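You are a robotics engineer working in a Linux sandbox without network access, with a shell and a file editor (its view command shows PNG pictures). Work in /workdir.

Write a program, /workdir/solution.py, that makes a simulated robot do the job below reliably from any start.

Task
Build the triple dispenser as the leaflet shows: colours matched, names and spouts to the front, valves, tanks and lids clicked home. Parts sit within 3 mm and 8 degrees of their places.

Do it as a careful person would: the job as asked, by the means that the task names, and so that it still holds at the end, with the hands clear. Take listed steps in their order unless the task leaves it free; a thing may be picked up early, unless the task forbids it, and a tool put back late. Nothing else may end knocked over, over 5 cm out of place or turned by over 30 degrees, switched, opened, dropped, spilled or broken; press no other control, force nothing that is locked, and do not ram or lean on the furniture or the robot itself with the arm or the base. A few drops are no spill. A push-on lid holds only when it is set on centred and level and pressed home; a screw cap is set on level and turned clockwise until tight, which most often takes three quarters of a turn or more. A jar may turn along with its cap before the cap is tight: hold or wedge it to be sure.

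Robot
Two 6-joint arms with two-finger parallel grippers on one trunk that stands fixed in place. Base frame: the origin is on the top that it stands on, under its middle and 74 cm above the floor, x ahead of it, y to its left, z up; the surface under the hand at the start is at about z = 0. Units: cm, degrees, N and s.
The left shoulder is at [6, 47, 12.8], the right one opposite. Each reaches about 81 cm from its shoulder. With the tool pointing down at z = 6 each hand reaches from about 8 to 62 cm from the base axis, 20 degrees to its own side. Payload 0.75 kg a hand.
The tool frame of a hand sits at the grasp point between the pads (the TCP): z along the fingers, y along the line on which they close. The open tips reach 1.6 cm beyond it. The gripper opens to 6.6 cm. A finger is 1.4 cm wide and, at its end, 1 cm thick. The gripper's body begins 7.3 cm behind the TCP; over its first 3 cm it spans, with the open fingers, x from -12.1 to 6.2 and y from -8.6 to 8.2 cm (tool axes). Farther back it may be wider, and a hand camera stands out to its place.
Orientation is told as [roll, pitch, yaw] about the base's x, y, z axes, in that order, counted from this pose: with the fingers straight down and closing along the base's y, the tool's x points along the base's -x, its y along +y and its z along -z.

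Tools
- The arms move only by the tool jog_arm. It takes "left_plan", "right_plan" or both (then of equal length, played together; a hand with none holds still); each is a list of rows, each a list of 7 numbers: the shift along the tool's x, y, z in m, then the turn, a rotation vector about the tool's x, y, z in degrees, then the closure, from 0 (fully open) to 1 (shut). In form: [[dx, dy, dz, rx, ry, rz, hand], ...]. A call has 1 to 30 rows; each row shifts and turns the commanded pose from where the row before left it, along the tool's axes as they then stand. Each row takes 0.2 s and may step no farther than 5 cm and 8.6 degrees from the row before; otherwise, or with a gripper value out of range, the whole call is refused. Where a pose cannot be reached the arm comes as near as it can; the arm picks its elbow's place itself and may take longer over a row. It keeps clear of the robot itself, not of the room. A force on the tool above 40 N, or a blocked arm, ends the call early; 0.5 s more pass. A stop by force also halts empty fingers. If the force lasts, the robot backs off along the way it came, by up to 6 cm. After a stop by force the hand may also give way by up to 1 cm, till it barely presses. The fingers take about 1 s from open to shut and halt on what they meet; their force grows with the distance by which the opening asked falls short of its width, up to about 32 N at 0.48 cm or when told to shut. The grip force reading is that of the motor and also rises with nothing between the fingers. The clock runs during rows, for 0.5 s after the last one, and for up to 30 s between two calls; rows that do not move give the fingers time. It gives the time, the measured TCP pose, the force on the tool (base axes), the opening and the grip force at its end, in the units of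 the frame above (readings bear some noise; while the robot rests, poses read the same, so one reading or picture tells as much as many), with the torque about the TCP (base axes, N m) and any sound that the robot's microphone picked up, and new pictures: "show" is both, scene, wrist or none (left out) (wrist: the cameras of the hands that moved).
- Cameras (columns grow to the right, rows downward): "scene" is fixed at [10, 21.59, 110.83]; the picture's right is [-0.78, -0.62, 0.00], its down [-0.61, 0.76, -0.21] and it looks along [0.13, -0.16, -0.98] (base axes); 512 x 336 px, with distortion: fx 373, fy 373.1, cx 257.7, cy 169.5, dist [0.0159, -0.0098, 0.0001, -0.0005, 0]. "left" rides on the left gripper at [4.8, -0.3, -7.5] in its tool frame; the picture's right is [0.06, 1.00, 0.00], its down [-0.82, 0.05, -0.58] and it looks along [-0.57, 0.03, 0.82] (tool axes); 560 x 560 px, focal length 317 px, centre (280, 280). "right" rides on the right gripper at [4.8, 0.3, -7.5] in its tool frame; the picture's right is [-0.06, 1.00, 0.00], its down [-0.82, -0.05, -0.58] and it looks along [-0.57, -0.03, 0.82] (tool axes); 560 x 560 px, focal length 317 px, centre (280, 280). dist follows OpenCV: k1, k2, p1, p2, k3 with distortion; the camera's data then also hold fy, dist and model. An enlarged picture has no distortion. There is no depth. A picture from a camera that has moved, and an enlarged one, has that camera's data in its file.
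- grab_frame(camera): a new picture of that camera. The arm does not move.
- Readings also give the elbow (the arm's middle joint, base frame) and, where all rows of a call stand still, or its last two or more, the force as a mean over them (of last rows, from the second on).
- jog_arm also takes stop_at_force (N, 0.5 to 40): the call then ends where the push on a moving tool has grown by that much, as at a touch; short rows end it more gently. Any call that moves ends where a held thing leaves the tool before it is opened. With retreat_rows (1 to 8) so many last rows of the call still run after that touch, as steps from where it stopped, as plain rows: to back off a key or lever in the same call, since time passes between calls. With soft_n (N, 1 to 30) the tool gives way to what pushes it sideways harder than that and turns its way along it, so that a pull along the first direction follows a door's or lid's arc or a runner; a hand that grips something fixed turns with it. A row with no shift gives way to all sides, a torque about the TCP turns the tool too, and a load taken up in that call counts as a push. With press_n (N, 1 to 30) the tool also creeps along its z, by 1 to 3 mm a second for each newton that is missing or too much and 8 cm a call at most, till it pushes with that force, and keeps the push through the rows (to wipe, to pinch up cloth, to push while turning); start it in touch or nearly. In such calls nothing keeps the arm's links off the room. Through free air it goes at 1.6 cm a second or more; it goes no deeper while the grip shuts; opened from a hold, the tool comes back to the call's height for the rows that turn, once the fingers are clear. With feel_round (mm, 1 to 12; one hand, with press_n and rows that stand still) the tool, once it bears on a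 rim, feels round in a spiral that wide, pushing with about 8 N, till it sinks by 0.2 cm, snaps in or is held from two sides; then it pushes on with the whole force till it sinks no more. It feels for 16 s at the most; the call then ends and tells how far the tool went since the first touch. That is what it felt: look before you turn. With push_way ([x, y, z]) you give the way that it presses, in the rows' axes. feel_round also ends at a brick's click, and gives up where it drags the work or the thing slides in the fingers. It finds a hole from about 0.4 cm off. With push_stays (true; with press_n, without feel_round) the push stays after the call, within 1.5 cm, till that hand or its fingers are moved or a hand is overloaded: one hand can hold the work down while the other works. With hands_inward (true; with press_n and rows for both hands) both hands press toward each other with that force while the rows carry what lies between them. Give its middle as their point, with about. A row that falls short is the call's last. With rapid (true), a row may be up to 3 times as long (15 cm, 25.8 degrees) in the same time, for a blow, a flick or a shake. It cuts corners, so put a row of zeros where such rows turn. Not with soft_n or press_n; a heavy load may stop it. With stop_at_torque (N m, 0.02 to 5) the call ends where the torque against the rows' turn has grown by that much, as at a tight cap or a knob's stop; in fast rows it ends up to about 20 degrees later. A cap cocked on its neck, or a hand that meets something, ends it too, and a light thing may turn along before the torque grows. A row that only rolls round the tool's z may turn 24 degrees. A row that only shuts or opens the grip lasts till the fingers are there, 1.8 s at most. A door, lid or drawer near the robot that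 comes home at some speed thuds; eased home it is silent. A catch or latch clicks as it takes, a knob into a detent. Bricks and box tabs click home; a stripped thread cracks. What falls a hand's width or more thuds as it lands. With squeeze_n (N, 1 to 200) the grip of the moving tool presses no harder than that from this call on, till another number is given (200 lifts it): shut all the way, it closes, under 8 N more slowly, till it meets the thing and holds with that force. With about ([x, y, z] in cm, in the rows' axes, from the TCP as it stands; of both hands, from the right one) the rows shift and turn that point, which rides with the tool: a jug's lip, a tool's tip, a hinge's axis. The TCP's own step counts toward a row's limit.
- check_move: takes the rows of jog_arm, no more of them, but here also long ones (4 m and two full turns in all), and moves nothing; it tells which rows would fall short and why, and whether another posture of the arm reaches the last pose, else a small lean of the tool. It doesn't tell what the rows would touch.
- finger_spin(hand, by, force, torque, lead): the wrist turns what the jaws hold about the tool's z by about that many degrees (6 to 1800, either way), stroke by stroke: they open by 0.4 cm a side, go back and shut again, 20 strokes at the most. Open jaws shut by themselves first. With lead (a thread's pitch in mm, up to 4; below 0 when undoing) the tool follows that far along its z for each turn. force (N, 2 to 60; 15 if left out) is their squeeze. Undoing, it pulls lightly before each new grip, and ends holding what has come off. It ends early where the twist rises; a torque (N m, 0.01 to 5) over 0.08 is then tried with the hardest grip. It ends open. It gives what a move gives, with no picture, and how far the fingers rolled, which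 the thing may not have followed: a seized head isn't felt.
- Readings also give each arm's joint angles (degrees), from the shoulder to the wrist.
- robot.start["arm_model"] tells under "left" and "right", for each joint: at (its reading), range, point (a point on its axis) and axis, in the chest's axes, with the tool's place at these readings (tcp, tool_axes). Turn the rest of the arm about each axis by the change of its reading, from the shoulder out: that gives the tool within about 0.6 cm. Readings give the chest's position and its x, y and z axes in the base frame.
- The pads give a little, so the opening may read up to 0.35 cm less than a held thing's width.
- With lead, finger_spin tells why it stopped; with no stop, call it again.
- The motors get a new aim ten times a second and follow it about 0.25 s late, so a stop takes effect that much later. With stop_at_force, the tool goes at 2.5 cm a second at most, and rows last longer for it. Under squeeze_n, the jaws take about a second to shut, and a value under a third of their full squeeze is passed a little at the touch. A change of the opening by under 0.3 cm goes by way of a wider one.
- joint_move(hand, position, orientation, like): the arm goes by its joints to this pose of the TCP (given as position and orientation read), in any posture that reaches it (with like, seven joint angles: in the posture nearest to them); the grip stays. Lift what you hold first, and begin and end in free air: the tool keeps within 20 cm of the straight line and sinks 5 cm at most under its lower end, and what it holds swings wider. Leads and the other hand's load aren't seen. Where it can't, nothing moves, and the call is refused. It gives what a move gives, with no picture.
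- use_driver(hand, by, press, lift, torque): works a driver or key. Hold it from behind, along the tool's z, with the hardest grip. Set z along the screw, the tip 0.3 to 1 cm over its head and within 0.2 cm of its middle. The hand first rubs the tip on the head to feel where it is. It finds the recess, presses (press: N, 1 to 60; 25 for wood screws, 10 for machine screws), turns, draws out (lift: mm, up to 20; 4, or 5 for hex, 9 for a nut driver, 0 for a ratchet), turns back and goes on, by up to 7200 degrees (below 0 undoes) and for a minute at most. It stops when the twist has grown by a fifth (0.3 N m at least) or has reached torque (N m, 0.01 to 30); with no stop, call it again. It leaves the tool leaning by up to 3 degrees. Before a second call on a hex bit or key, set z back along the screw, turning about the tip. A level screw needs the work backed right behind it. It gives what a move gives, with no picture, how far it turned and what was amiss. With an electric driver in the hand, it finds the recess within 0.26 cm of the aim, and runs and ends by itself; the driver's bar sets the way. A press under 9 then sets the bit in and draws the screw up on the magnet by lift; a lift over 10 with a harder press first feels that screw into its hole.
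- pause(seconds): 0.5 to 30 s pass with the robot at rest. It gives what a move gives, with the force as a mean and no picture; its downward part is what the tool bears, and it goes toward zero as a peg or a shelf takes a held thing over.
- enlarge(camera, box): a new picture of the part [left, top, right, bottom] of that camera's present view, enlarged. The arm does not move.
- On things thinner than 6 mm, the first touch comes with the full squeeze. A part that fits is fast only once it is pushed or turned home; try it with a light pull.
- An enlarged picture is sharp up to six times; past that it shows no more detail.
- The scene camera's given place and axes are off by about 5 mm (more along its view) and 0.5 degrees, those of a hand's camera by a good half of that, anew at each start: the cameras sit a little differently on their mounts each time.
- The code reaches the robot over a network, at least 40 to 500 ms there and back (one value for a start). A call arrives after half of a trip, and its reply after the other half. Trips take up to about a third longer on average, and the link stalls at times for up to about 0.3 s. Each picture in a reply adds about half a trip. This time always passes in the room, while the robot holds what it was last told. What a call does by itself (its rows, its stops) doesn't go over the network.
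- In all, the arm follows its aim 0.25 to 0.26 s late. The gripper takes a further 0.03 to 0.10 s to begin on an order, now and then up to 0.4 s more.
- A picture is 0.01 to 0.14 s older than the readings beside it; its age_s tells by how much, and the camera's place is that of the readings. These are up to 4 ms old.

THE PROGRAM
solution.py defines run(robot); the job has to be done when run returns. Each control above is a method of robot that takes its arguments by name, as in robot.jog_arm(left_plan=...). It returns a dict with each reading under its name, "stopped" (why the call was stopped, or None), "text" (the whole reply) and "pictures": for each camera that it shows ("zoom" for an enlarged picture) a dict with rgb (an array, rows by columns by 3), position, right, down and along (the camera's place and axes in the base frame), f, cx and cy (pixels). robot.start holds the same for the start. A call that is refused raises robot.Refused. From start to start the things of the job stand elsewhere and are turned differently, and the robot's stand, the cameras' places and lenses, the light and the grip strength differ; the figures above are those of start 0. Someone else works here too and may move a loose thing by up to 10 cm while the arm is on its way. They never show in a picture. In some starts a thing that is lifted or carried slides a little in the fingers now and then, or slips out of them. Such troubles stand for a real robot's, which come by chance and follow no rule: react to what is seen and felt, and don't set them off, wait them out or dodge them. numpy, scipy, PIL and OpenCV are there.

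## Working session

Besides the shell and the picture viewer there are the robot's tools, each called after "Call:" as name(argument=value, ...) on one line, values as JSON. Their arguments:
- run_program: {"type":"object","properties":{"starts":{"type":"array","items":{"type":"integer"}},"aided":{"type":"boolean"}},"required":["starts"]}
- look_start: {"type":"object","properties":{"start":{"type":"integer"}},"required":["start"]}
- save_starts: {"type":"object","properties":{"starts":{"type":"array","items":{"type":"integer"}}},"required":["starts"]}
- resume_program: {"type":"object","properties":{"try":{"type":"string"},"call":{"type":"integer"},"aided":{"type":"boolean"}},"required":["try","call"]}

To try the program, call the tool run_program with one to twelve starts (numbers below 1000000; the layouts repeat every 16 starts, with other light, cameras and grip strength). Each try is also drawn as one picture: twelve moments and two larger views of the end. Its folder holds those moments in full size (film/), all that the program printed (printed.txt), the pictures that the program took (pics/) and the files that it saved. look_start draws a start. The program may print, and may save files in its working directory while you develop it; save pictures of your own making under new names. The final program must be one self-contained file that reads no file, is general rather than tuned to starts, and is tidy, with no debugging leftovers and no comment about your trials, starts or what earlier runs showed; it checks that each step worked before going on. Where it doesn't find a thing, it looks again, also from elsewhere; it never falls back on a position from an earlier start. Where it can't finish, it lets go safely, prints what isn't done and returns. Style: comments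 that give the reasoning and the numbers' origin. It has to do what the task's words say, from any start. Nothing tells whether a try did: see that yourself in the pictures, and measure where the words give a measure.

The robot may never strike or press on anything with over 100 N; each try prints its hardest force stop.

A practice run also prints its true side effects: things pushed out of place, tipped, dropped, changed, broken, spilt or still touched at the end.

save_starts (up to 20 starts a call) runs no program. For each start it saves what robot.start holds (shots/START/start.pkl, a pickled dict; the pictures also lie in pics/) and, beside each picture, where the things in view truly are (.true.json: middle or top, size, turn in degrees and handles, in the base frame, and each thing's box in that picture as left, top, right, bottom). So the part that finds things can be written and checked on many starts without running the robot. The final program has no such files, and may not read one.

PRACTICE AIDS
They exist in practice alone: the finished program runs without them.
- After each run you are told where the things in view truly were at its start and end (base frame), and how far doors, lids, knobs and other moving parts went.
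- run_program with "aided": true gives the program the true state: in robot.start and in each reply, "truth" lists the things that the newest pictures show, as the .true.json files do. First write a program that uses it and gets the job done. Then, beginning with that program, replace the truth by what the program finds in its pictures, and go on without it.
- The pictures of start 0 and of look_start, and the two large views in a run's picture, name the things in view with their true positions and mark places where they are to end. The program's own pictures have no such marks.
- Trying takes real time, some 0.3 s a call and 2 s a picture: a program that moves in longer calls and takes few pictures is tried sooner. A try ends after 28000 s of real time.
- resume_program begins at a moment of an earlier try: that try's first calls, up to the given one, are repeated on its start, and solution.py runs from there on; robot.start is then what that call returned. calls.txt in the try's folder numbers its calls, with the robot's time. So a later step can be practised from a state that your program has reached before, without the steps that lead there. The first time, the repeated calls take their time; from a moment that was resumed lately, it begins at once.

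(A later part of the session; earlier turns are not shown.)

Call:
run_program(starts=[144,145,146,147,148,149,150,151,152,153,154,155], aided=true)

```text
start 144: the program ran to its end; ended at 1273 s after 746 calls; force stops 0; side effects: none; picture: runs/050_start144/film.png
truly, at the start (base frame, cm): name plate middle [15.7, -16.6, 1.2], turned 131.0 degrees; rubber seal middle [16.5, 18.6, 0.5], turned 110.0 degrees; strainer middle [23.8, 10.5, 1.5], turned 38.0 degrees; name plate middle [49.3, -20.2, 1.2], turned -143.0 degrees; rubber seal middle [49.0, 7.9, 0.5], turned -74.0 degrees; strainer middle [49.9, -0.7, 1.5], turned -83.0 degrees; name plate middle [52.6, -6.6, 1.2], turned -10.0 degrees; rubber seal middle [32.6, 40.7, 0.5], turned -85.0 degrees; strainer middle [38.5, -18.6, 1.5], turned -115.0 degrees; dosing valve middle [31.1, 49.5, 2.6], turned 72.0 degrees; dispenser tank middle [40.4, 32.2, 4.0], turned -92.0 degrees; tank lid middle [38.9, -28.6, 1.2], turned 55.0 degrees; dosing valve middle [30.9, 30.4, 2.6], turned -95.0 degrees; dispenser tank middle [51.8, 42.2, 4.0], turned -171.0 degrees; tank lid middle [41.2, -9.5, 1.2], turned -82.0 degrees; dosing valve middle [40.6, 40.3, 2.6], turned -96.0 degrees
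truly, at the end (base frame, cm): name plate middle [27.3, 18.5, 1.8], turned -90.0 degrees; strainer middle [36.5, 18.5, 14.1], turned -177.0 degrees; name plate middle [27.3, 10.0, 1.8], turned -90.0 degrees; strainer middle [36.5, 10.0, 14.1], turned -105.0 degrees; name plate middle [27.3, 1.5, 1.8], turned -90.0 degrees; dosing valve middle [35.2, 18.5, 5.4], turned -90.0 degrees; dispenser tank middle [36.5, 18.5, 10.4], turned -117.0 degrees; tank lid middle [38.9, -28.6, 1.2], turned 55.0 degrees; dosing valve middle [35.2, 10.0, 5.4], turned -90.0 degrees; dispenser tank middle [36.5, 10.0, 10.4], turned -62.0 degrees; tank lid middle [43.1, -9.0, 1.2], turned -117.0 degrees; dosing valve middle [35.2, 1.5, 5.4], turned -90.0 degrees; dispenser tank middle [36.5, 1.5, 10.4], turned -142.0 degrees; tank lid middle [36.5, 1.5, 14.8], turned -99.0 degrees; dispenser leaflet middle [66.9, 13.3, 13.3], turned -90.0 degrees
mode inj
base [36.28 10.13 -0.15  0.34] n 18 least 16 fronts? 2 t 101.9
CRASH TimeoutError('cap')
b.pla l-24 wedge1; !tan c398 thud DROP:travel; X91; X0; o.tan l-8 | TOPt snap, pop . PINCHv snap; str l0 DROP:travel; !str c613 thud DROP:travel; X0; !lid c671 DROP:travel; X0; !lid c743 thud DROP:travel
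owed 0 cpu 283

start 145: the program ran to its end; ended at 1352 s after 756 calls; force stops 0; side effects: none; picture: runs/050_start145/film.png
truly, at the start (base frame, cm): name plate middle [16.1, -18.5, 1.2], turned 119.0 degrees; rubber seal middle [39.6, 12.6, 0.5], turned 169.0 degrees; strainer middle [20.7, -26.2, 1.5], turned -81.0 degrees; name plate middle [11.8, -29.9, 1.2], turned -66.0 degrees; rubber seal middle [28.7, 42.5, 0.5], turned 70.0 degrees; strainer middle [44.3, -15.2, 1.5], turned -53.0 degrees; name plate middle [28.1, -16.0, 1.2], turned 112.0 degrees; rubber seal middle [44.1, 44.1, 0.5], turned 79.0 degrees; strainer middle [56.9, -20.2, 1.5], turned 43.0 degrees; dosing valve middle [26.4, 50.3, 2.6], turned 126.0 degrees; dispenser tank middle [40.8, 33.2, 4.0], turned -65.0 degrees; tank lid middle [46.6, -33.4, 1.2], turned -57.0 degrees; dosing valve middle [31.5, 24.4, 2.6], turned -70.0 degrees; dispenser tank middle [55.1, 39.7, 4.0], turned 177.0 degrees; tank lid middle [36.6, -16.0, 1.2], turned -91.0 degrees; dosing valve middle [21.9, 35.2, 2.6], turned -110.0 degrees
truly, at the end (base frame, cm): name plate middle [22.3, 13.5, 1.8], turned -90.0 degrees; strainer middle [31.5, -3.5, 14.1], turned -75.0 degrees; name plate middle [22.3, 5.0, 1.8], turned -90.0 degrees; strainer middle [31.5, 5.0, 14.1], turned -27.0 degrees; name plate middle [22.3, -3.5, 1.8], turned -90.0 degrees; strainer middle [31.5, 13.6, 14.1], turned 21.0 degrees; dosing valve middle [30.2, 13.5, 5.4], turned -90.0 degrees; dispenser tank middle [31.5, 13.5, 10.4], turned -106.0 degrees; tank lid middle [46.6, -33.4, 1.2], turned -57.0 degrees; dosing valve middle [30.2, 5.0, 5.4], turned -90.0 degrees; dispenser tank middle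 [31.5, 5.0, 10.4], turned 117.0 degrees; tank lid middle [36.6, -16.0, 1.2], turned -91.0 degrees; dosing valve middle [30.2, -3.5, 5.4], turned -90.0 degrees; dispenser tank middle [31.5, -3.5, 10.4], turned -108.0 degrees; tank lid middle [32.1, -25.8, 1.2], turned -57.0 degrees; dispenser leaflet middle [61.6, 7.1, 13.3], turned -93.0 degrees
mode inj
base [31.42  4.92 -0.04 -0.10] n 18 least 15 fronts? 2 t 103.0
CRASH TimeoutError('cap')
!pla c136 thud DROP:travel; X0; !val c234 DROP:rise; X0; o.val l0 wedge1 snap; !sea c359 DROP:travel; X0; sea l-8 thud DROP:travel seat=inf seat=inf; <seal does not sit in its place.>; X-; X0; o.tan l-16 | TOPt snap, pop . PINCHv snap; !str c650 DROP:travel; X0; str r-40 pop
owed 1 cpu 257

start 146: the program ran to its end; ended at 1154 s after 538 calls; force stops 0; side effects: none; picture: runs/050_start146/film.png
truly, at the start (base frame, cm): name plate middle [41.2, 0.3, 1.2], turned -171.0 degrees; rubber seal middle [59.2, 54.8, 0.5], turned 148.0 degrees; strainer middle [50.4, -15.4, 1.5], turned -110.0 degrees; name plate middle [16.5, -9.5, 1.2], turned 164.0 degrees; rubber seal middle [47.2, 29.0, 0.5], turned -23.0 degrees; strainer middle [44.7, -25.7, 1.5], turned -166.0 degrees; name plate middle [42.3, 5.5, 1.2], turned 2.0 degrees; rubber seal middle [47.2, 59.6, 0.5], turned 26.0 degrees; strainer middle [47.7, -7.2, 1.5], turned 91.0 degrees; dosing valve middle [26.6, 56.5, 2.6], turned -108.0 degrees; dispenser tank middle [33.9, 42.4, 4.0], turned -87.0 degrees; tank lid middle [25.7, -23.2, 1.2], turned -142.0 degrees; dosing valve middle [17.6, 32.9, 2.6], turned -79.0 degrees; dispenser tank middle [48.1, 44.2, 4.0], turned -105.0 degrees; tank lid middle [26.4, -5.5, 1.2], turned -80.0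 degrees; dosing valve middle [21.9, 43.6, 2.6], turned -81.0 degrees
truly, at the end (base frame, cm): name plate middle [41.4, -1.8, 1.2], turned 168.0 degrees; rubber seal middle [59.2, 54.8, 0.5], turned 148.0 degrees; strainer middle [50.4, -15.4, 1.5], turned -110.0 degrees; name plate middle [16.5, -9.9, 1.2], turned 171.0 degrees; rubber seal middle [47.2, 29.0, 0.5], turned -23.0 degrees; strainer middle [44.7, -25.7, 1.5], turned -166.0 degrees; name plate middle [42.4, 3.6, 1.2], turned 54.0 degrees; strainer middle [32.7, -16.8, 1.5], turned 5.0 degrees; dosing valve middle [26.6, 56.5, 2.6], turned -108.0 degrees; dispenser tank middle [33.9, 42.4, 4.0], turned -87.0 degrees; tank lid middle [21.8, -23.9, 2.7], turned 119.0 degrees; dosing valve middle [13.8, -4.4, 2.6], turned -162.0 degrees; dispenser tank middle [39.1, 19.1, 2.4], turned 154.0 degrees; tank lid middle [26.4, -5.5, 1.2], turned -80.0 degrees; dosing valve middle [21.9, 43.6, 2.6], turned -81.0 degrees; dispenser tank middle [12.6, 6.1, 4.0], turned -107.0 degrees
mode tumble
base [31.66 15.27 -0.06  0.47] n 18 least 9 fronts? 0 t 103.9
CRASH TimeoutError('cap')
#tan c49; X90; o.tan l32 relay; X0; OK; #val c124; X0; OK; #pla c159; <<the blue plate is not where it was>>; #str c162; OK; #lid c216; X180; b.lid r32 relay; X90; b.lid r40 relay; X180; b.lid r32 relay; X90; b.lid r40 relay; X180; b.lid r32 relay; X90; b.lid r40 relay; X180; !lid c490 ; <there is no room for the hand at the blu>; b.lid r-48 relay; FAIL8; #tan c512

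start 147: the program ran to its end; ended at 1252 s after 516 calls; force stops 0; side effects: none; picture: runs/050_start147/film.png
truly, at the start (base frame, cm): name plate middle [25.9, -28.7, 1.2], turned 62.0 degrees; rubber seal middle [53.4, 49.4, 0.5], turned 150.0 degrees; strainer middle [20.1, 6.1, 1.5], turned -56.0 degrees; name plate middle [51.5, -9.8, 1.2], turned 132.0 degrees; rubber seal middle [37.2, 27.1, 0.5], turned 146.0 degrees; strainer middle [46.7, 18.3, 1.5], turned -60.0 degrees; name plate middle [51.8, -3.0, 1.2], turned -152.0 degrees; rubber seal middle [38.0, 34.9, 0.5], turned 89.0 degrees; strainer middle [56.8, -18.5, 1.5], turned 5.0 degrees; dosing valve middle [19.6, 38.5, 2.6], turned -64.0 degrees; dispenser tank middle [47.5, 38.3, 4.0], turned -104.0 degrees; tank lid middle [43.1, -30.0, 1.2], turned 62.0 degrees; dosing valve middle [28.7, 29.0, 2.6], turned -72.0 degrees; dispenser tank middle [34.8, 54.8, 4.0], turned -98.0 degrees; tank lid middle [43.9, -4.4, 1.2], turned -117.0 degrees; dosing valve middle [36.1, 41.7, 2.6], turned -74.0 degrees
truly, at the end (base frame, cm): name plate middle [46.3, -28.9, 1.2], turned -101.0 degrees; rubber seal middle [53.4, 49.4, 0.5], turned 150.0 degrees; strainer middle [20.1, 6.1, 1.5], turned -56.0 degrees; name plate middle [52.6, -8.9, 0.7], turned 133.0 degrees; rubber seal middle [37.2, 27.1, 0.5], turned 146.0 degrees; strainer middle [26.9, -27.0, 1.5], turned -16.0 degrees; name plate middle [51.8, -3.0, 1.2], turned -152.0 degrees; rubber seal middle [38.0, 34.9, 0.5], turned 89.0 degrees; strainer middle [56.8, -18.5, 1.5], turned 5.0 degrees; dosing valve middle [10.7, 14.4, 2.6], turned 55.0 degrees; dispenser tank middle [47.5, 38.3, 4.0], turned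 -104.0 degrees; tank lid middle [24.7, -15.6, 1.2], turned -129.0 degrees; dosing valve middle [28.7, 29.0, 2.6], turned -72.0 degrees; dispenser tank middle [34.8, 54.8, 4.0], turned -98.0 degrees; tank lid middle [43.9, -4.4, 1.2], turned -117.0 degrees; dosing valve middle [48.0, 19.7, 2.6], turned 91.0 degrees
mode tumble
base [36.89  9.77  0.03 -0.62] n 18 least 15 fronts? 0 t 120.4
CRASH TimeoutError('cap')
#val c64; X0; OK; #lid c98; X0; OK; #tan c131; X90; o.tan r32 relay; X0; OK; #pla c203; X0; OK; #str c237; X73; str r16 relay; X0; OK; #val c306; X90; o.val l-16 relay; X90; o.val l16 relay; X0; OK; #lid c411; X143^; o.lid l0 relay; X90; !lid c493 ; <there is no room for the hand at the ora>

start 148: the program ran to its end; ended at 1105 s after 459 calls; force stops 0; side effects: none; picture: runs/050_start148/film.png
truly, at the start (base frame, cm): name plate middle [32.7, -19.8, 1.2], turned 107.0 degrees; rubber seal middle [33.3, 56.7, 0.5], turned 90.0 degrees; strainer middle [22.1, -27.9, 1.5], turned -103.0 degrees; name plate middle [19.8, -14.7, 1.2], turned -59.0 degrees; rubber seal middle [18.3, 8.4, 0.5], turned 143.0 degrees; strainer middle [53.4, -28.7, 1.5], turned -129.0 degrees; name plate middle [46.2, -7.8, 1.2], turned -81.0 degrees; rubber seal middle [44.7, 24.4, 0.5], turned -62.0 degrees; strainer middle [49.9, 8.5, 1.5], turned -125.0 degrees; dosing valve middle [22.1, 50.5, 2.6], turned -78.0 degrees; dispenser tank middle [42.4, 39.6, 4.0], turned -62.0 degrees; tank lid middle [40.8, -30.7, 1.2], turned 103.0 degrees; dosing valve middle [21.3, 26.7, 2.6], turned -96.0 degrees; dispenser tank middle [47.5, 51.0, 4.0], turned -162.0 degrees; tank lid middle [29.5, -11.2, 1.2], turned -14.0 degrees; dosing valve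 middle [29.7, 37.5, 2.6], turned -121.0 degrees
truly, at the end (base frame, cm): name plate middle [32.7, -19.7, 1.2], turned 106.0 degrees; rubber seal middle [33.3, 56.7, 0.5], turned 90.0 degrees; strainer middle [19.5, -25.7, 1.5], turned -123.0 degrees; rubber seal middle [17.8, 7.6, 0.5], turned 148.0 degrees; strainer middle [53.4, -28.7, 1.5], turned -129.0 degrees; name plate middle [35.7, -40.0, 1.2], turned 60.0 degrees; rubber seal middle [44.7, 24.4, 0.5], turned -62.0 degrees; strainer middle [52.6, 12.1, 2.2], turned -158.0 degrees; dosing valve middle [22.1, 50.5, 2.6], turned -78.0 degrees; dispenser tank middle [14.4, -1.2, 4.0], turned -118.0 degrees; tank lid middle [46.0, -28.8, 1.2], turned 103.0 degrees; dosing valve middle [13.3, 17.9, 2.6], turned 151.0 degrees; dispenser tank middle [47.5, 51.0, 4.0], turned -162.0 degrees; tank lid middle [29.5, -11.1, 1.2], turned -14.0 degrees; dosing valve middle [29.7, 37.5, 2.6], turned -121.0 degrees; dispenser tank middle [47.9, 31.7, 4.0], turned 85.0 degrees
mode tumble
base [36.68  9.66 -0.07 -0.11] n 18 least 14 fronts? 2 t 98.2
CRASH TimeoutError('cap')
#str c46; X0; OK; #tan c80; X90; b.tan l32 relay; X0; OK; #lid c153; <<the blue lid is not where it was>>; #val c161; X136^; g.val l0 relay; X90; !val c234 ; <there is no room for the hand at the gre>; g.val l32 relay; X0; OK; #pla c270; X90; o.pla r40 relay; X0; OK; #str c350; X-; X-; X-; X-; X-; X-; X-

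start 149: the program ran to its end; ended at 1357 s after 720 calls; force stops 0; side effects: none; picture: runs/050_start149/film.png
truly, at the start (base frame, cm): name plate middle [14.1, -26.2, 1.2], turned -143.0 degrees; rubber seal middle [17.3, 15.7, 0.5], turned -140.0 degrees; strainer middle [17.5, -2.9, 1.5], turned -115.0 degrees; name plate middle [45.6, -29.7, 1.2], turned -103.0 degrees; rubber seal middle [50.7, 24.9, 0.5], turned -133.0 degrees; strainer middle [51.9, -5.5, 1.5], turned 165.0 degrees; name plate middle [54.3, -13.5, 1.2], turned 102.0 degrees; rubber seal middle [19.4, 24.3, 0.5], turned 120.0 degrees; strainer middle [60.3, -12.2, 1.5], turned -9.0 degrees; dosing valve middle [19.7, 40.0, 2.6], turned -124.0 degrees; dispenser tank middle [45.4, 39.6, 4.0], turned -64.0 degrees; tank lid middle [29.3, -22.6, 1.2], turned 87.0 degrees; dosing valve middle [30.4, 30.7, 2.6], turned -94.0 degrees; dispenser tank middle [51.0, 51.0, 4.0], turned -111.0 degrees; tank lid middle [32.2, -13.1, 1.2], turned -77.0 degrees; dosing valve middle [32.5, 44.5, 2.6], turned 21.0 degrees
truly, at the end (base frame, cm): name plate middle [27.3, 18.5, 1.8], turned -90.0 degrees; strainer middle [36.5, 18.6, 14.1], turned -82.0 degrees; name plate middle [27.3, 10.0, 1.8], turned -90.0 degrees; name plate middle [27.3, 1.5, 1.8], turned -90.0 degrees; strainer middle [36.5, 10.0, 14.1], turned 30.0 degrees; dosing valve middle [35.2, 18.5, 5.4], turned -90.0 degrees; dispenser tank middle [36.5, 18.5, 10.4], turned -84.0 degrees; tank lid middle [30.9, 8.7, 3.7], turned 152.0 degrees; dosing valve middle [35.2, 10.0, 5.4], turned -90.0 degrees; dispenser tank middle [36.5, 10.0, 10.4], turned -179.0 degrees; tank lid middle [32.2, -13.1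, 1.2], turned -77.0 degrees; dosing valve middle [35.2, 1.5, 5.4], turned -90.0 degrees; dispenser tank middle [36.5, 1.5, 10.4], turned -130.0 degrees; tank lid middle [36.5, 1.5, 14.8], turned 47.0 degrees; dispenser leaflet middle [66.7, 15.8, 13.3], turned -91.0 degrees
mode inj
base [36.12 10.05 -0.09  0.72] n 18 least 12 fronts? 0 t 106.7
CRASH TimeoutError('cap')
!val c211 thud DROP:travel; X0; g.val l0 x3 snap; !lid c669 thud DROP:travel; X98^; <no hand can bring blue lid to its pl>; X98^; <no hand can bring blue lid to its pl>; X99^; <no hand can bring blue lid to its pl>
owed 0 cpu 275

start 150: the program ran to its end; ended at 1169 s after 552 calls; force stops 0; side effects: none; picture: runs/050_start150/film.png
truly, at the start (base frame, cm): name plate middle [21.3, 1.8, 1.2], turned 176.0 degrees; rubber seal middle [21.4, -14.1, 0.5], turned 20.0 degrees; strainer middle [62.9, -25.3, 1.5], turned -171.0 degrees; name plate middle [14.0, -7.1, 1.2], turned -82.0 degrees; rubber seal middle [22.0, -3.5, 0.5], turned -147.0 degrees; strainer middle [44.5, 2.5, 1.5], turned -62.0 degrees; name plate middle [59.3, -17.5, 1.2], turned 41.0 degrees; rubber seal middle [44.2, 11.0, 0.5], turned 52.0 degrees; strainer middle [31.0, -25.8, 1.5], turned -126.0 degrees; dosing valve middle [34.2, 40.4, 2.6], turned -105.0 degrees; dispenser tank middle [39.7, 29.1, 4.0], turned -65.0 degrees; tank lid middle [37.9, -44.0, 1.2], turned 33.0 degrees; dosing valve middle [23.3, 19.3, 2.6], turned -84.0 degrees; dispenser tank middle [47.1, 38.1, 4.0], turned -124.0 degrees; tank lid middle [45.0, -14.1, 1.2], turned -109.0 degrees; dosing valve middle [26.4, 28.2, 2.6], turned -104.0 degrees
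truly, at the end (base frame, cm): name plate middle [34.1, 41.7, 0.7], turned -60.0 degrees; rubber seal middle [21.4, -14.1, 0.5], turned 20.0 degrees; strainer middle [62.9, -25.3, 1.5], turned -171.0 degrees; name plate middle [14.0, -7.1, 1.2], turned -82.0 degrees; rubber seal middle [22.0, -3.5, 0.5], turned -147.0 degrees; strainer middle [44.5, 2.5, 1.5], turned -62.0 degrees; name plate middle [59.3, -17.5, 1.2], turned 41.0 degrees; rubber seal middle [44.2, 11.0, 0.5], turned 52.0 degrees; strainer middle [31.0, -25.8, 1.5], turned -126.0 degrees; dosing valve middle [12.4, 9.9, 2.6], turned -60.0 degrees; dispenser tank middle [39.7, 29.1, 4.0], turned -65.0 degrees; tank lid middle [37.2, -39.4, 2.7], turned 31.0 degrees; dosing valve middle [23.3, 19.3, 2.6], turned -84.0 degrees; dispenser tank middle [47.1, 38.1, 4.0], turned -124.0 degrees; tank lid middle [45.0, -14.1, 1.2], turned -109.0 degrees; dosing valve middle [26.2, 27.6, 2.6], turned -96.0 degrees
mode tumble
base [36.41  0.09 -0.07 -0.04] n 18 least 15 fronts? 1 t 103.3
solution.py:1660: RuntimeWarning: invalid value encountered in scalar subtract
  setting, option = best_station(room, side, shift(*place), options, gape(part, tool), best.cost - cost)
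CRASH TimeoutError('cap')
#val c48; X90; b.val l-8 relay; X90; b.val l-48 relay; X0; OK; #lid c159; X179; b.lid r32 relay; X90; !lid c245 ; <there is no room for the hand at the blu>; b.lid r-56 relay; X179; b.lid r32 relay; X90; b.lid r-56 relay; X179; b.lid r32 relay; X90; b.lid r-56 relay; X179; b.lid r32 relay; FAIL8; #pla c458; X-; X90; !pla c509 ; <there is no room for the hand at the blu>; b.pla l-8 relay

start 151: the program ran to its end; ended at 1308 s after 748 calls; force stops 0; side effects: none; picture: runs/050_start151/film.png
truly, at the start (base frame, cm): name plate middle [41.3, -1.7, 1.2], turned 35.0 degrees; rubber seal middle [54.4, 49.4, 0.5], turned 102.0 degrees; strainer middle [18.9, -25.4, 1.5], turned -148.0 degrees; name plate middle [39.6, -17.1, 1.2], turned -85.0 degrees; rubber seal middle [49.1, 40.0, 0.5], turned -53.0 degrees; strainer middle [42.2, 16.5, 1.5], turned -70.0 degrees; name plate middle [53.7, -23.6, 1.2], turned 4.0 degrees; rubber seal middle [34.0, 50.5, 0.5], turned 107.0 degrees; strainer middle [23.6, -4.8, 1.5], turned -179.0 degrees; dosing valve middle [19.5, 52.2, 2.6], turned -107.0 degrees; dispenser tank middle [33.5, 41.5, 4.0], turned -85.0 degrees; tank lid middle [36.0, -26.0, 1.2], turned -84.0 degrees; dosing valve middle [21.8, 34.7, 2.6], turned -66.0 degrees; dispenser tank middle [34.8, 59.5, 4.0], turned -91.0 degrees; tank lid middle [31.9, -5.5, 1.2], turned -83.0 degrees; dosing valve middle [23.0, 44.3, 2.6], turned -97.0 degrees
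truly, at the end (base frame, cm): name plate middle [22.3, 23.5, 1.8], turned -90.0 degrees; strainer middle [18.9, -25.4, 1.5], turned -148.0 degrees; name plate middle [22.3, 15.0, 1.8], turned -90.0 degrees; strainer middle [39.8, 18.8, 2.2], turned 91.0 degrees; name plate middle [22.3, 6.5, 1.8], turned -90.0 degrees; strainer middle [23.6, -4.8, 1.5], turned -179.0 degrees; dosing valve middle [30.2, 23.5, 5.4], turned -90.0 degrees; dispenser tank middle [31.5, 23.5, 10.4], turned -125.0 degrees; tank lid middle [36.0, -26.0, 1.2], turned -84.0 degrees; dosing valve middle [30.2, 15.0, 5.4], turned -90.0 degrees; dispenser tank middle [31.5, 15.0, 10.4], turned -175.0 degrees; tank lid middle [31.6, -5.8, 1.2], turned -83.0 degrees; dosing valve middle [30.2, 6.5, 5.4], turned -90.0 degrees; dispenser tank middle [31.5, 6.5, 10.4], turned -143.0 degrees; tank lid middle [29.7, -14.8, 1.2], turned -97.0 degrees; dispenser leaflet middle [62.9, 15.0, 13.3], turned -90.0 degrees
mode inj
base [31.61 15.32 -0.07  0.36] n 18 least 17 fronts? 1 t 93.2
CRASH TimeoutError('cap')
!pla c67 thud DROP:travel; X-; X90; X0; !pla c206 thud DROP:travel; X90; X0; b.pla l0 wedge1; !val c351 thud DROP:travel; X0; sea l0 DROP:travel seat=inf seat=inf; <seal does not sit in its place.>; X-; X0; o.tan l0 | TOPt snap, pop . PINCHv snap; str l0 thud DROP:travel seat=inf seat=inf; <strainer does not sit in its place.>; X-; X73
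owed 0 cpu 282

start 152: the program ran to its end; ended at 1353 s after 800 calls; force stops 0; side effects: none; picture: runs/050_start152/film.png
truly, at the start (base frame, cm): name plate middle [22.6, 15.8, 1.2], turned -23.0 degrees; rubber seal middle [44.4, 14.3, 0.5], turned 138.0 degrees; strainer middle [51.4, 22.3, 1.5], turned 1.0 degrees; name plate middle [50.8, -24.7, 1.2], turned 159.0 degrees; rubber seal middle [47.7, 56.3, 0.5], turned -58.0 degrees; strainer middle [16.6, -5.8, 1.5], turned 77.0 degrees; name plate middle [21.2, 3.1, 1.2], turned -40.0 degrees; rubber seal middle [44.9, 20.4, 0.5], turned -51.0 degrees; strainer middle [16.5, -14.9, 1.5], turned 121.0 degrees; dosing valve middle [31.6, 52.1, 2.6], turned -84.0 degrees; dispenser tank middle [39.9, 46.9, 4.0], turned -78.0 degrees; tank lid middle [33.3, -20.4, 1.2], turned -42.0 degrees; dosing valve middle [18.3, 32.9, 2.6], turned -102.0 degrees; dispenser tank middle [59.8, 42.8, 4.0], turned -105.0 degrees; tank lid middle [46.7, 3.5, 1.2], turned 59.0 degrees; dosing valve middle [27.9, 41.0, 2.6], turned -80.0 degrees
truly, at the end (base frame, cm): name plate middle [27.3, 23.5, 1.8], turned -90.0 degrees; strainer middle [51.4, 22.3, 1.5], turned 1.0 degrees; name plate middle [27.3, 15.0, 1.8], turned -90.0 degrees; strainer middle [16.6, -5.8, 1.5], turned 77.0 degrees; name plate middle [27.3, 6.5, 1.8], turned -90.0 degrees; strainer middle [16.5, -14.9, 1.5], turned 121.0 degrees; dosing valve middle [35.2, 23.5, 5.4], turned -90.0 degrees; dispenser tank middle [36.5, 23.5, 10.4], turned -118.0 degrees; tank lid middle [33.3, -20.4, 1.2], turned -42.0 degrees; dosing valve middle [35.2, 15.0, 5.4], turned -90.0 degrees; dispenser tank middle [36.5,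 15.0, 10.4], turned -172.0 degrees; tank lid middle [46.7, 3.5, 1.2], turned 59.0 degrees; dosing valve middle [35.2, 6.5, 5.4], turned -90.0 degrees; dispenser tank middle [36.5, 6.5, 10.4], turned 156.0 degrees; tank lid middle [41.2, -11.3, 1.2], turned 97.0 degrees
mode inj
base [36.30 15.71 -0.03  0.26] n 18 least 20 fronts? 1 t 96.8
CRASH TimeoutError('cap')
!val c252 DROP:rise thud; X-; <no valve is to be seen.>; X90; X0; !sea c426 thud DROP:travel; X0; sea l8 DROP:travel seat=inf seat=inf; <seal does not sit in its place.>; X46^; X0; sea l0 x3; !tan c681 thud DROP:travel; <left arm ended early: out of reach, >; X0; o.tan l0 x2 | TOPt snap, pop . PINCHv snap
owed 0 cpu 262

start 153: the program ran to its end; ended at 1306 s after 695 calls; force stops 0; side effects: none; picture: runs/050_start153/film.png
truly, at the start (base frame, cm): name plate middle [12.8, -19.1, 1.2], turned 150.0 degrees; rubber seal middle [25.1, 43.2, 0.5], turned -89.0 degrees; strainer middle [23.0, -6.3, 1.5], turned 94.0 degrees; name plate middle [14.9, 11.2, 1.2], turned 158.0 degrees; rubber seal middle [37.8, 20.8, 0.5], turned -171.0 degrees; strainer middle [25.0, -24.3, 1.5], turned 62.0 degrees; name plate middle [51.0, -26.4, 1.2], turned 9.0 degrees; rubber seal middle [53.1, 44.7, 0.5], turned -74.0 degrees; strainer middle [42.0, 10.0, 1.5], turned -102.0 degrees; dosing valve middle [28.5, 54.3, 2.6], turned 157.0 degrees; dispenser tank middle [52.1, 38.6, 4.0], turned -4.0 degrees; tank lid middle [41.5, -30.6, 1.2], turned -176.0 degrees; dosing valve middle [17.6, 36.0, 2.6], turned -80.0 degrees; dispenser tank middle [40.4, 49.9, 4.0], turned -109.0 degrees; tank lid middle [41.0, -4.8, 1.2], turned -107.0 degrees; dosing valve middle [28.2, 36.2, 2.6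], turned -57.0 degrees
truly, at the end (base frame, cm): name plate middle [22.3, 23.5, 1.8], turned -90.0 degrees; rubber seal middle [31.5, 23.5, 6.9], turned -112.0 degrees; strainer middle [23.0, -6.3, 1.5], turned 94.0 degrees; name plate middle [22.3, 15.0, 1.8], turned -90.0 degrees; rubber seal middle [31.5, 15.0, 6.9], turned -71.0 degrees; strainer middle [25.0, -24.3, 1.5], turned 62.0 degrees; name plate middle [22.3, 6.5, 1.8], turned -90.0 degrees; rubber seal middle [31.6, 6.5, 6.9], turned 144.0 degrees; strainer middle [42.0, 10.0, 1.5], turned -102.0 degrees; dosing valve middle [30.2, 23.5, 5.4], turned -90.0 degrees; dispenser tank middle [52.1, 38.6, 4.0], turned -4.0 degrees; tank lid middle [41.5, -30.6, 1.2], turned -176.0 degrees; dosing valve middle [30.2, 15.0, 5.4], turned -90.0 degrees; dispenser tank middle [31.5, 15.0, 10.5], turned -169.0 degrees; tank lid middle [41.0, -4.8, 1.2], turned -107.0 degrees; dosing valve middle [30.2, 6.5, 5.4], turned -90.0 degrees
mode inj
base [31.63 15.06 -0.10 -0.11] n 18 least 18 fronts? 0 t 95.5
CRASH TimeoutError('cap')
!pla c55 ; <orange plate is not where it was.>; !pla c135 thud DROP:travel; X90; SHOVE; X90; SHOVE; X89; X89; X0; !pla c381 DROP:rise; X0; sea l0 DROP:travel seat=inf seat=inf; <seal does not sit in its place.>; X-; X0
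owed 1 cpu 325

start 154: the program ran to its end; ended at 1159 s after 566 calls; force stops 0; side effects: none; picture: runs/050_start154/film.png
truly, at the start (base frame, cm): name plate middle [49.9, -11.7, 1.2], turned -57.0 degrees; strainer middle [44.2, -0.2, 1.5], turned -130.0 degrees; name plate middle [62.6, -30.4, 1.2], turned 174.0 degrees; rubber seal middle [31.7, 33.7, 0.5], turned 176.0 degrees; strainer middle [14.1, -8.3, 1.5], turned 142.0 degrees; name plate middle [23.1, -4.1, 1.2], turned 67.0 degrees; rubber seal middle [46.4, 16.1, 0.5], turned -177.0 degrees; strainer middle [35.9, -50.2, 1.5], turned 23.0 degrees; dosing valve middle [18.2, 32.6, 2.6], turned -102.0 degrees; dispenser tank middle [39.8, 21.3, 4.0], turned -84.0 degrees; tank lid middle [49.9, -30.2, 1.2], turned -53.0 degrees; dosing valve middle [19.4, 9.3, 2.6], turned -139.0 degrees; dispenser tank middle [46.3, 29.1, 4.0], turned -79.0 degrees; tank lid middle [38.3, -19.0, 1.2], turned 133.0 degrees; dosing valve middle [18.1, 19.2, 2.6], turned 17.0 degrees; dispenser tank middle [46.3, 10.0, 4.0], turned -68.0 degrees
truly, at the end (base frame, cm): name plate middle [13.6, -22.2, 0.7], turned -37.0 degrees; rubber seal middle [51.3, -1.4, 0.5], turned -23.0 degrees; strainer middle [44.2, -0.2, 1.5], turned -130.0 degrees; name plate middle [62.6, -30.4, 1.2], turned 174.0 degrees; rubber seal middle [31.7, 33.7, 0.5], turned 176.0 degrees; strainer middle [14.1, -8.3, 1.5], turned 142.0 degrees; name plate middle [23.1, -4.1, 1.2], turned 67.0 degrees; rubber seal middle [46.4, 16.1, 0.5], turned -177.0 degrees; strainer middle [35.9, -50.2, 1.5], turned 23.0 degrees; dosing valve middle [18.2, 32.6, 2.6], turned -102.0 degrees; dispenser tank middle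 [35.6, 24.2, 4.0], turned -52.0 degrees; tank lid middle [36.7, -24.8, 1.2], turned 76.0 degrees; dosing valve middle [19.4, 9.3, 2.6], turned -139.0 degrees; dispenser tank middle [46.3, 29.1, 4.0], turned -79.0 degrees; tank lid middle [38.2, -19.0, 1.2], turned 132.0 degrees; dosing valve middle [37.9, 41.5, 2.6], turned -150.0 degrees
mode tumble
base [36.09 -0.33 -0.01 -0.48] n 18 least 16 fronts? 1 t 97.0
CRASH TimeoutError('cap')
#val c47; X0; OK; #tan c81; X90; o.tan l-48 relay; X0; OK; #lid c155; X180; b.lid r32 relay; X90; b.lid r40 relay; X0; OK; #pla c270; X-; X89; b.pla r32 relay; X0; OK; #str c345; <<the strainer is not where it was>>; #val c348; X90; o.val l40 relay; X0; OK; #tan c425; X90; b.tan l32 relay; X0; OK; #lid c493; X0; OK; #pla c526; X90

start 155: the program ran to its end; ended at 1145 s after 519 calls; force stops 0; side effects: none; picture: runs/050_start155/film.png
truly, at the start (base frame, cm): rubber seal middle [53.9, 3.9, 0.5], turned -169.0 degrees; strainer middle [49.8, -16.3, 1.5], turned -50.0 degrees; name plate middle [53.0, -25.2, 1.2], turned -170.0 degrees; rubber seal middle [50.7, 56.0, 0.5], turned -76.0 degrees; strainer middle [16.0, 2.0, 1.5], turned 50.0 degrees; name plate middle [24.6, -20.6, 1.2], turned 104.0 degrees; rubber seal middle [52.5, 17.2, 0.5], turned 21.0 degrees; strainer middle [46.5, 0.8, 1.5], turned 20.0 degrees; dosing valve middle [30.9, 50.6, 2.6], turned 137.0 degrees; dispenser tank middle [54.5, 39.5, 4.0], turned -112.0 degrees; tank lid middle [44.1, -35.7, 1.2], turned -118.0 degrees; dosing valve middle [33.2, 29.0, 2.6], turned -62.0 degrees; dispenser tank middle [46.5, 50.1, 4.0], turned -101.0 degrees; tank lid middle [36.1, -11.5, 1.2], turned 175.0 degrees; dosing valve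 middle [31.6, 39.4, 2.6], turned -82.0 degrees; dispenser tank middle [43.0, 31.3, 4.0], turned -107.0 degrees
truly, at the end (base frame, cm): name plate middle [17.8, -23.3, 1.2], turned 150.0 degrees; rubber seal middle [53.9, 3.9, 0.5], turned -169.0 degrees; strainer middle [49.8, -16.3, 1.5], turned -50.0 degrees; rubber seal middle [50.7, 56.0, 0.5], turned -76.0 degrees; strainer middle [14.8, -0.8, 1.5], turned -165.0 degrees; name plate middle [24.6, -20.6, 1.2], turned 104.0 degrees; rubber seal middle [52.5, 17.2, 0.5], turned 21.0 degrees; strainer middle [46.5, 0.8, 1.5], turned 20.0 degrees; dosing valve middle [34.6, -33.5, 2.6], turned 31.0 degrees; dispenser tank middle [33.1, 36.7, 2.4], turned 36.0 degrees; tank lid middle [44.1, -35.7, 1.2], turned -118.0 degrees; dosing valve middle [32.9, 28.7, 2.6], turned -62.0 degrees; dispenser tank middle [45.6, 56.5, 2.4], turned -170.0 degrees; tank lid middle [32.3, -11.2, 1.2], turned 109.0 degrees; dosing valve middle [33.7, 45.3, 2.6], turned -60.0 degrees; dispenser tank middle [43.1, 31.3, 4.0], turned -107.0 degrees
mode tumble
base [36.74  9.82 -0.10 -0.24] n 17 least 15 fronts? 2 t 97.9
CRASH TimeoutError('cap')
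#val c46; X0; OK; #tan c78; <<the left arm ended early: stopped in row>>; #pla c93; X0; OK; #lid c131; X0; OK; #str c162; X-; X179; str l32 relay; X73; !str c254 ; <there is no room for the hand at the str>; str l0 relay; X0; OK; #val c291; X90; b.val l-24 relay; X90; <there is no clear way.>; !val c391 ; <there is no clear way>; X90; b.val r-8 relay; X90; b.val r-48 relay; X0; OK; #tan c480; X90
```

```bash
cd /workdir; awk '/#### DROP blue lid/{f=1} f' runs/050_start146/detail.txt | grep -E "examined|^==|TROUBLE|find_pose|DROP" | head -30 | cut -c1-220; ls runs/050_start146/x*
```

```text
#### DROP blue lid c216
      find_pose score 0.95 resting True lead 4.0
      find_pose score 0.97 resting True lead 8.0
   examined True 4 middle [ 38.58 -25.91   1.62] tilt 180 resting True fallen True front True truth ([38.5, -26.0, 1.2], 180)
== blue lid [ 38.57 -25.91] right tilt 32 cost 11.2 -> [ 27.10 -28.04] t569 c249 [   9.28   17.15  132.64   56.34   71.93 -150.33]
      find_pose score 0.96 resting True lead 0.0
      find_pose score 0.96 resting True lead 0.4
      find_pose score 0.96 resting True lead 0.4
      find_pose score 0.96 resting True lead 0.5
   examined True 6 middle [ 26.91 -27.08   2.89] tilt 90 resting True fallen True front True truth ([26.8, -27.1, 2.7], 90)
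== blue lid [ 26.31 -26.04] right tilt 40 cost 2.8 -> [ 13.00 -19.50] t649 c290 [  42.55    4.96  152.03   82.51   48.93 -149.60]
      find_pose score 0.99 resting True lead 4.0
      find_pose score 0.99 resting True lead 8.0
   examined True 4 middle [ 13.32 -19.66   1.44] tilt 180 resting True fallen True front True truth ([13.1, -19.6, 1.2], 180)
== blue lid [ 13.33 -19.65] right tilt 32 cost 11.3 -> [ 27.10 -28.04] t723 c328 [   9.25   17.19  132.63   56.36   71.99 -150.38]
      find_pose score 0.96 resting True lead 0.0
      find_pose score 0.96 resting True lead 0.3
      find_pose score 0.96 resting True lead 0.3
      find_pose score 0.96 resting True lead 0.3
   examined True 6 middle [ 26.04 -27.67   2.97] tilt 90 resting True fallen True front True truth ([26.0, -27.7, 2.7], 90)
== blue lid [ 25.44 -26.63] right tilt 40 cost 2.8 -> [ 13.00 -19.50] t813 c369 [  42.56    4.94  152.03   82.50   48.91 -149.56]
      find_pose score 0.98 resting True lead 4.0
      find_pose score 0.99 resting True lead 8.0
   examined True 4 middle [ 13.17 -19.72   1.48] tilt 180 resting True fallen True front True truth ([13.0, -19.6, 1.2], 178)
== blue lid [ 13.18 -19.71] right tilt 32 cost 11.3 -> [ 27.10 -28.04] t885 c406 [   9.30   17.09  132.65   56.30   71.88 -150.27]
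      find_pose score 0.97 resting True lead 0.0
      find_pose score 0.96 resting True lead 0.0
      find_pose score 0.96 resting True lead 0.0
      find_pose score 0.96 resting True lead 0.1
   examined True 6 middle [ 26.86 -27.17   3.03] tilt 90 resting True fallen True front True truth ([26.8, -27.2, 2.7], 90)
runs/050_start146/x0083.jpg
runs/050_start146/x0122.jpg
runs/050_start146/x0159.jpg
runs/050_start146/x0249.jpg
runs/050_start146/x0290.jpg
runs/050_start146/x0327.jpg
runs/050_start146/x0369.jpg
runs/050_start146/x0405.jpg
runs/050_start146/x0449.jpg
runs/050_start146/x0485.jpg
```

View /workdir/runs/050_start146/x0290.jpg

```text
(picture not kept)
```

View /workdir/runs/050_start146/x0249.jpg

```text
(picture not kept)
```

```bash
cd /workdir && ls runs/050_start146/pics | sed -n '200,206p'; ls runs/050_start146/pics | wc -l; cat runs/050_start146/pics/$(ls runs/050_start146/pics | grep zoom.json | head -1) | head -c 700; echo; cat fv.py; sed -n 1,110p src/30_vision.py; df -h /workdir | tail -1
```

```text
294_right.png
296_right.json
296_right.png
305_right.json
305_right.png
307_right.json
307_right.png
392
{"position": [13.38, 26.01, 35.53], "right": [-0.0454, 0.999, -0.003], "down": [0.8059, 0.0384, 0.5908], "along": [0.5903, 0.0245, -0.8068], "f": 1690.8, "cx": -933.3, "cy": 565.3, "age_s": 0.097}
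import sys,glob,pickle
exec(open('/workdir/solution.py').read())
tiles=[]; n=-1; args=sys.argv[1:]
for f in sorted(glob.glob('runs/045_*/drops.pkl')):
    done=[]
    for r in pickle.load(open(f,'rb')):
        n+=1
        if n in (1,51,52,53): continue
        t=r['truth']; part=Thing(r['kind'],r['colour'],np.eye(4))
        if args and r['kind'] not in args and str(n) not in args:
            done.append(Thing(r['kind'],r['colour'],np.eye(4),[Solid(lathe((2.6,-1.5),(2.6,1.5),n=10)+t['centre'],'white' if r['kind']=='strainer' else r['colour'])] if r['kind']!='seal' else None)); continue
        known=[Thing(k,c,p,[Solid(*s) for s in ss]) for k,c,p,ss in r['known'] if k!='junk']+done
        shots=[]; col=part.colour; t0=time.time()
        for s in r['shots'][:3+('4' in args or 1)]:
            v=View(dict(rgb=s['image'],f=s['f'],cx=s['centre'][0]+.5,cy=s['centre'][1]+.5),100.)
            others=[(so,inv(s['camera'])@th.pose) for th in known for so in th.solids]+[(so,s['fingers']) for so in finger_solids(6.6,.12)]
            shots.append(Shot(v,s['camera'],others,col))
        score,_,pose,lead=find_pose(shots,part,np.array(t['centre'])+np.random.RandomState(n).uniform(-1.5,1.5,3))
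        part.pose=pose; done.append(part)
        c=apply(pose,(part.corners.min(0)+part.corners.max(0))/2); tilt=angle_between(pose[:3,2],(0,0,1))
        bad=norm(c-t['centre'])>1.3 or (abs(tilt-t['tilt'])>6 and r['kind']!='seal')
        if bad or args or score<.6 or (lead<1 and r['kind']!='seal') or abs(tilt-t['tilt'])%180>3: print(n,part,'score %.2f lead %.1f'%(score,lead),'tilt %.0f/%d'%(tilt,t['tilt']),c-t['centre'],'low %.2f'%apply(pose,part.corners)[:,2].min(),'%.1fs'%(time.time()-t0),'BAD'*bool(bad))
        print(end='%.2f '%score)
        if bad or args:
            row=[]
            for s in shots:
                im=bgr(s.view)
                for so in part.solids: cv2.polylines(im,[(cv2.convexHull(s.view.pixels(apply(inv(s.camera)@pose,so.corners)).astype(np.float32))).astype(np.int32)],True,(0,0,255),2)
                row.append(cv2.resize(im,(150,150),interpolation=cv2.INTER_AREA))
            row+=[cv2.cvtColor(cv2.resize(((s.votes+1)*127).astype(np.uint8),(150,150)),cv2.COLOR_GRAY2BGR) for s in shots]
            while len(row)<8: row.append(row[0]*0)
            im=np.hstack(row); cv2.putText(im,str(n),(2,14),0,.5,(0,255,255),1); tiles.append(im)
if tiles: cv2.imwrite('v/m.png',np.vstack(tiles))


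# ---------------------------------------------------------------------------
# Vision. A thing's pose is found by moving its model until the model's
# outline lies on the edges of the right colour in the picture.
# ---------------------------------------------------------------------------

def table_colour(pixels):
    """The commonest tint among the lighter pixels: that of the bare table."""
    light = pixels.sum(1)
    pixels = pixels[light >= 0.75 * np.percentile(light, 75)] + 1.0
    tint = np.log(pixels[:, [0, 2]] / pixels[:, [1]])
    middle = np.median(tint, 0)
    for radius in (0.15, 0.08, 0.05, 0.05):
        distance = norm(tint - middle, axis=1)
        near = distance <= max(radius, distance.min())
        middle = np.median(tint[near], 0)
    return np.median(pixels[near], 0)


def likeness(pixels, colour):
    """How much pixels (divided by the table's colour) look like this colour:
    about 0 for the table and 1 for a solid part. Black and white are told by
    ratios of brightness, so that a shadow does not weaken their edges."""
    red, green, blue = np.moveaxis(pixels, -1, 0)
    mean = (red + green + blue) / 3
    if colour == "black":
        return -np.log(np.maximum(np.maximum(red, green), blue) + 0.04) / 1.2
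    if colour.startswith("shade"):
        return np.log(mean + 0.06) / 0.35
    if colour == "white":
        return np.log(np.minimum(np.minimum(red, green), blue) + 0.15) / 0.45
    warm = (red - blue) * 0.707 / (mean + 0.08)
    leafy = (2 * green - red - blue) * 0.408 / (mean + 0.08)
    if colour == "pale":
        # Unlike the beige table, it is neutral; the dark base and the blue parts are much bluer still.
        return np.clip(-warm / 0.07, -0.05, 1) * np.clip(3 + 10 * warm, 0, 1) * np.clip(5 * mean - 2.5, 0, 1) * (leafy < 0.12)
    if colour == "orange":
        return np.clip(warm / 0.6, -0.05, 1.3)
    if colour == "green":
        return np.clip(leafy / 0.42, -0.05, 1.3)
    return np.clip((-warm - 0.1 - np.maximum(leafy, 0)) / 0.62, -0.05, 1.3)


class View:
    """One picture. Its methods take points and poses in the camera's axes."""

    def __init__(self, picture, white):
        self.image = (picture["rgb"] / white).astype(np.float32)
        self.size = np.array(self.image.shape[1::-1])
        self.f = picture["f"]
        self.centre = np.array([picture["cx"], picture["cy"]]) - 0.5

    def shrunk(self, factor):
        picture = {"rgb": cv2.resize(self.image, None, fx=1 / factor, fy=1 / factor, interpolation=cv2.INTER_AREA),
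                   "f": self.f / factor, "cx": (self.centre[0] + 0.5) / factor, "cy": (self.centre[1] + 0.5) / factor}
        return View(picture, 1)

    def pixels(self, points):
        return self.centre + self.f * points[..., :2] / np.maximum(points[..., 2:], 0.3)

    def rays(self, pixels):
        return np.concatenate([(pixels - self.centre) / self.f, np.ones(pixels.shape[:-1] + (1,))], -1)

    def inside(self, pixels, border=4):
        return ((pixels > border) & (pixels < self.size - 1 - border)).all(-1)

    def sample(self, pixels):
        flat = pixels.reshape(len(pixels), -1, 2).astype(np.float32)
        values = cv2.remap(self.image, flat[..., 0], flat[..., 1], cv2.INTER_LINEAR,
                           borderMode=cv2.BORDER_REPLICATE)
        return values.reshape(pixels.shape[:-1] + (3,))

    def cast(self, scene, pixels):
        """Which of the scene's (solid, pose) each pixel shows (-1: none), and at what depth."""
        rays, depth, which = self.rays(pixels), np.full(len(pixels), np.inf), np.full(len(pixels), -1)
        for index, (solid, pose) in enumerate(scene):
            corners = apply(pose, solid.corners)
            if corners[:, 2].max() < 0.3:
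                continue
            hull = self.pixels(corners)
            near = np.flatnonzero(((pixels > hull.min(0)) & (pixels < hull.max(0))).all(1))
            if len(near):
                normals = solid.planes[:, :3] @ pose[:3, :3].T
                slope = rays[near] @ normals.T + 1e-12
                reach = (normals @ pose[:3, 3] - solid.planes[:, 3]) / slope
                enter = np.where(slope < 0, reach, 0).max(1)
                leave = np.where(slope > 0, reach, np.inf).min(1)
                hit = (enter < leave) & (enter < depth[near])
                depth[near[hit]], which[near[hit]] = enter[hit], index
        return which, depth

    def mask(self, scene, grow=0):
        mask = np.zeros(self.image.shape[:2], np.uint8)
        for solid, pose in scene:
            corners = apply(pose, solid.corners)
            if corners[:, 2].min() > 0.3:
                hull = cv2.convexHull(np.round(self.pixels(corners) * 8).astype(np.int32))
                cv2.fillConvexPoly(mask, hull, 1, shift=3)
        return (cv2.dilate(mask, np.ones((2 * grow + 1,) * 2, np.uint8)) if grow else mask) > 0

    def coverage(self, solid, pose, others):
        """The share of a solid's visible face that shows its colour; 1 if too little is visible to tell."""
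        pixels = np.argwhere(self.mask([(solid, pose)]))[::5, ::-1].astype(float)
        pixels = pixels[self.cast([(solid, pose)] + others, pixels)[0] == 0]
        return (likeness(self.sample(pixels[:, None]), solid.colour) > 0.3).mean() if len(pixels) > 60 else 1.0

    def align(self, solids, pose, others, reach):
        """Slides a model up to `reach` pixels to where its colours stand out
        most from what surrounds it. Gives the new pose and that contrast."""
/dev/vda        252G  6.2G   75G   8% /
```

```bash
cd /workdir && awk '/#### DROP strainer c350/{f=1} f' runs/050_start148/detail.txt | grep -E "examine|^==|TROUBLE|find_pose|DROP" | head -30 | cut -c1-200; echo; grep -E "examine|^== (shove|orange plate|.* plate)|TROUBLE|INJECT" runs/050_start153/detail.txt | head -24 | cut -c1-200
```

```text
#### DROP strainer c350
 = examine strainer [35.79 15.21  4.21] c372
      find_pose score 0.49 resting True lead 2.1
      find_pose score 0.49 resting True lead 0.0
   examined False 4 middle [31.44 13.71  2.30] tilt 74 resting True fallen False front True truth ([52.6, 12.1, 2.2], 73)
 = examine strainer [53.11 11.36  0.68] c388
      find_pose score 0.58 resting True lead 0.0
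      find_pose score 0.47 resting False lead 0.1
   examined False 4 middle [57.27  7.09  3.58] tilt 103 resting False fallen False front True truth ([52.6, 12.1, 2.2], 73)
 = examine strainer [35.35 22.77  0.56] c400
      find_pose score 0.69 resting True lead 0.0
      find_pose score 0.49 resting True lead 2.0
   examined False 4 middle [31.15 19.11  1.84] tilt 70 resting True fallen False front True truth ([52.6, 12.1, 2.2], 73)
 = examine strainer [31.25 16.26  1.32] c416
      find_pose score 0.40 resting False lead 1.9
   examined False 2 middle [31.44 15.61  2.82] tilt 77 resting False fallen False front True truth ([52.6, 12.1, 2.2], 73)
 = examine strainer [37.08 18.60  3.50] c425
      find_pose score 0.58 resting True lead 1.9
      find_pose score 0.42 resting True lead 4.0
   examined False 4 middle [31.25 13.97  1.23] tilt 1 resting True fallen False front True truth ([52.6, 12.1, 2.2], 73)
 = examine strainer [36.93 10.03  3.34] c438
      find_pose score 0.63 resting True lead 0.0
      find_pose score 0.52 resting True lead 0.0
   examined False 4 middle [31.50 12.49  1.92] tilt 74 resting True fallen False front True truth ([52.6, 12.1, 2.2], 73)
 = examine strainer [14.58 -1.46  8.62] c453
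      find_pose score 0.26 resting False lead 0.0
   examined False 2 middle [ 9.37  0.67 13.35] tilt 37 resting False fallen False front True truth ([19.5, -25.7, 1.5], 0)
 = examine strainer [30.94  4.27  1.22] c459
    self.examined += [] if self.examine(Thing(kind, colour, np.eye(4)), point) else [(colour, point)]
    del SHOTS[:]; log(' = examine',part,near,'c%d'%S.calls); r=old(self,part,near)

== orange plate [ 51.26 -26.35] right tilt 0 cost 1.3 -> orange t96 c49 [ 72.97  48.54  51.04   0.00  80.42 163.07]
TROUBLE the orange plate is not where it was []
== green plate [15.26 11.09] left tilt 0 cost 0.3 -> green t115 c60 [-62.79  11.34 115.13   0.00  53.53  27.32]
== blue plate [ 13.14 -19.15] right tilt 0 cost 4.2 -> [13.00 -7.50] t168 c91 [ 79.95  18.45 105.35   0.00  56.20 -17.37]
== blue plate [13.00 -7.42] left tilt 0 cost 0.0 -> blue t216 c118 [-54.97  -0.23 130.91   0.00  49.32  35.03]
   INJECT travel 4 18 [19.59  0.45 15.10] c133
TROUBLE the held thing left the tool ['thud', 'DROP:travel']
 = examine blue plate [ 3.46 -7.94  1.23] c139
   examined True 6 middle [ 3.47 -8.57  0.82] tilt 90 resting True fallen True front False truth ([3.2, -8.4, 0.7], 90)
== shove blue plate [ 3.47 -8.57  0.82] right 32 [-1.50 -2.60  0.00] c160
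 = examine blue plate [  2.06 -11.19   0.70] c175
   examined True 6 middle [ 2.20 -9.64  0.81] tilt 90 resting True fallen True front False truth ([1.9, -9.5, 0.7], 90)
== shove blue plate [ 2.20 -9.64  0.81] right 32 [-1.50 -2.60  0.00] c196
 = examine blue plate [  0.81 -12.29   0.68] c211
   examined True 6 middle [  0.60 -11.30   0.88] tilt 89 resting True fallen True front False truth ([0.3, -11.1, 0.7], 90)
== blue plate [ -0.38 -12.00] right tilt -32 cost 9.8 -> [ 33.40 -46.04] t531 c230 [ -18.30   -1.08  143.47   49.50   42.25 -117.27]
 = examine blue plate [ 34.16 -44.98   0.88] c256
   examined True 6 middle [ 33.95 -45.09   1.12] tilt 89 resting True fallen True front False truth ([33.4, -45.2, 0.7], 90)
== blue plate [ 34.57 -44.07] right tilt 40 cost 2.7 -> [ 38.50 -45.00] t635 c275 [ 29.34   4.97 150.77 -97.47  41.21 147.55]
 = examine blue plate [ 38.56 -44.98   1.52] c298
   examined True 4 middle [ 38.24 -44.77   1.68] tilt 0 resting True fallen False front True truth ([37.7, -44.8, 1.2], 0)
== blue plate [ 38.24 -44.77] right tilt 0 cost 4.3 -> [13.00  4.50] t710 c310 [82.26 39.07 69.68  0.00 71.25 72.91]
== blue plate [13.05  4.52] left tilt 0 cost 0.2 -> blue t758 c333 [-54.99  -0.35 130.94   0.00  49.41  35.13]
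== orange plate [ 49.37 -17.18] right tilt -32 cost 6.3 -> orange t813 c365 [ 84.37  44.75  63.68 -33.78  71.55  95.44]
```

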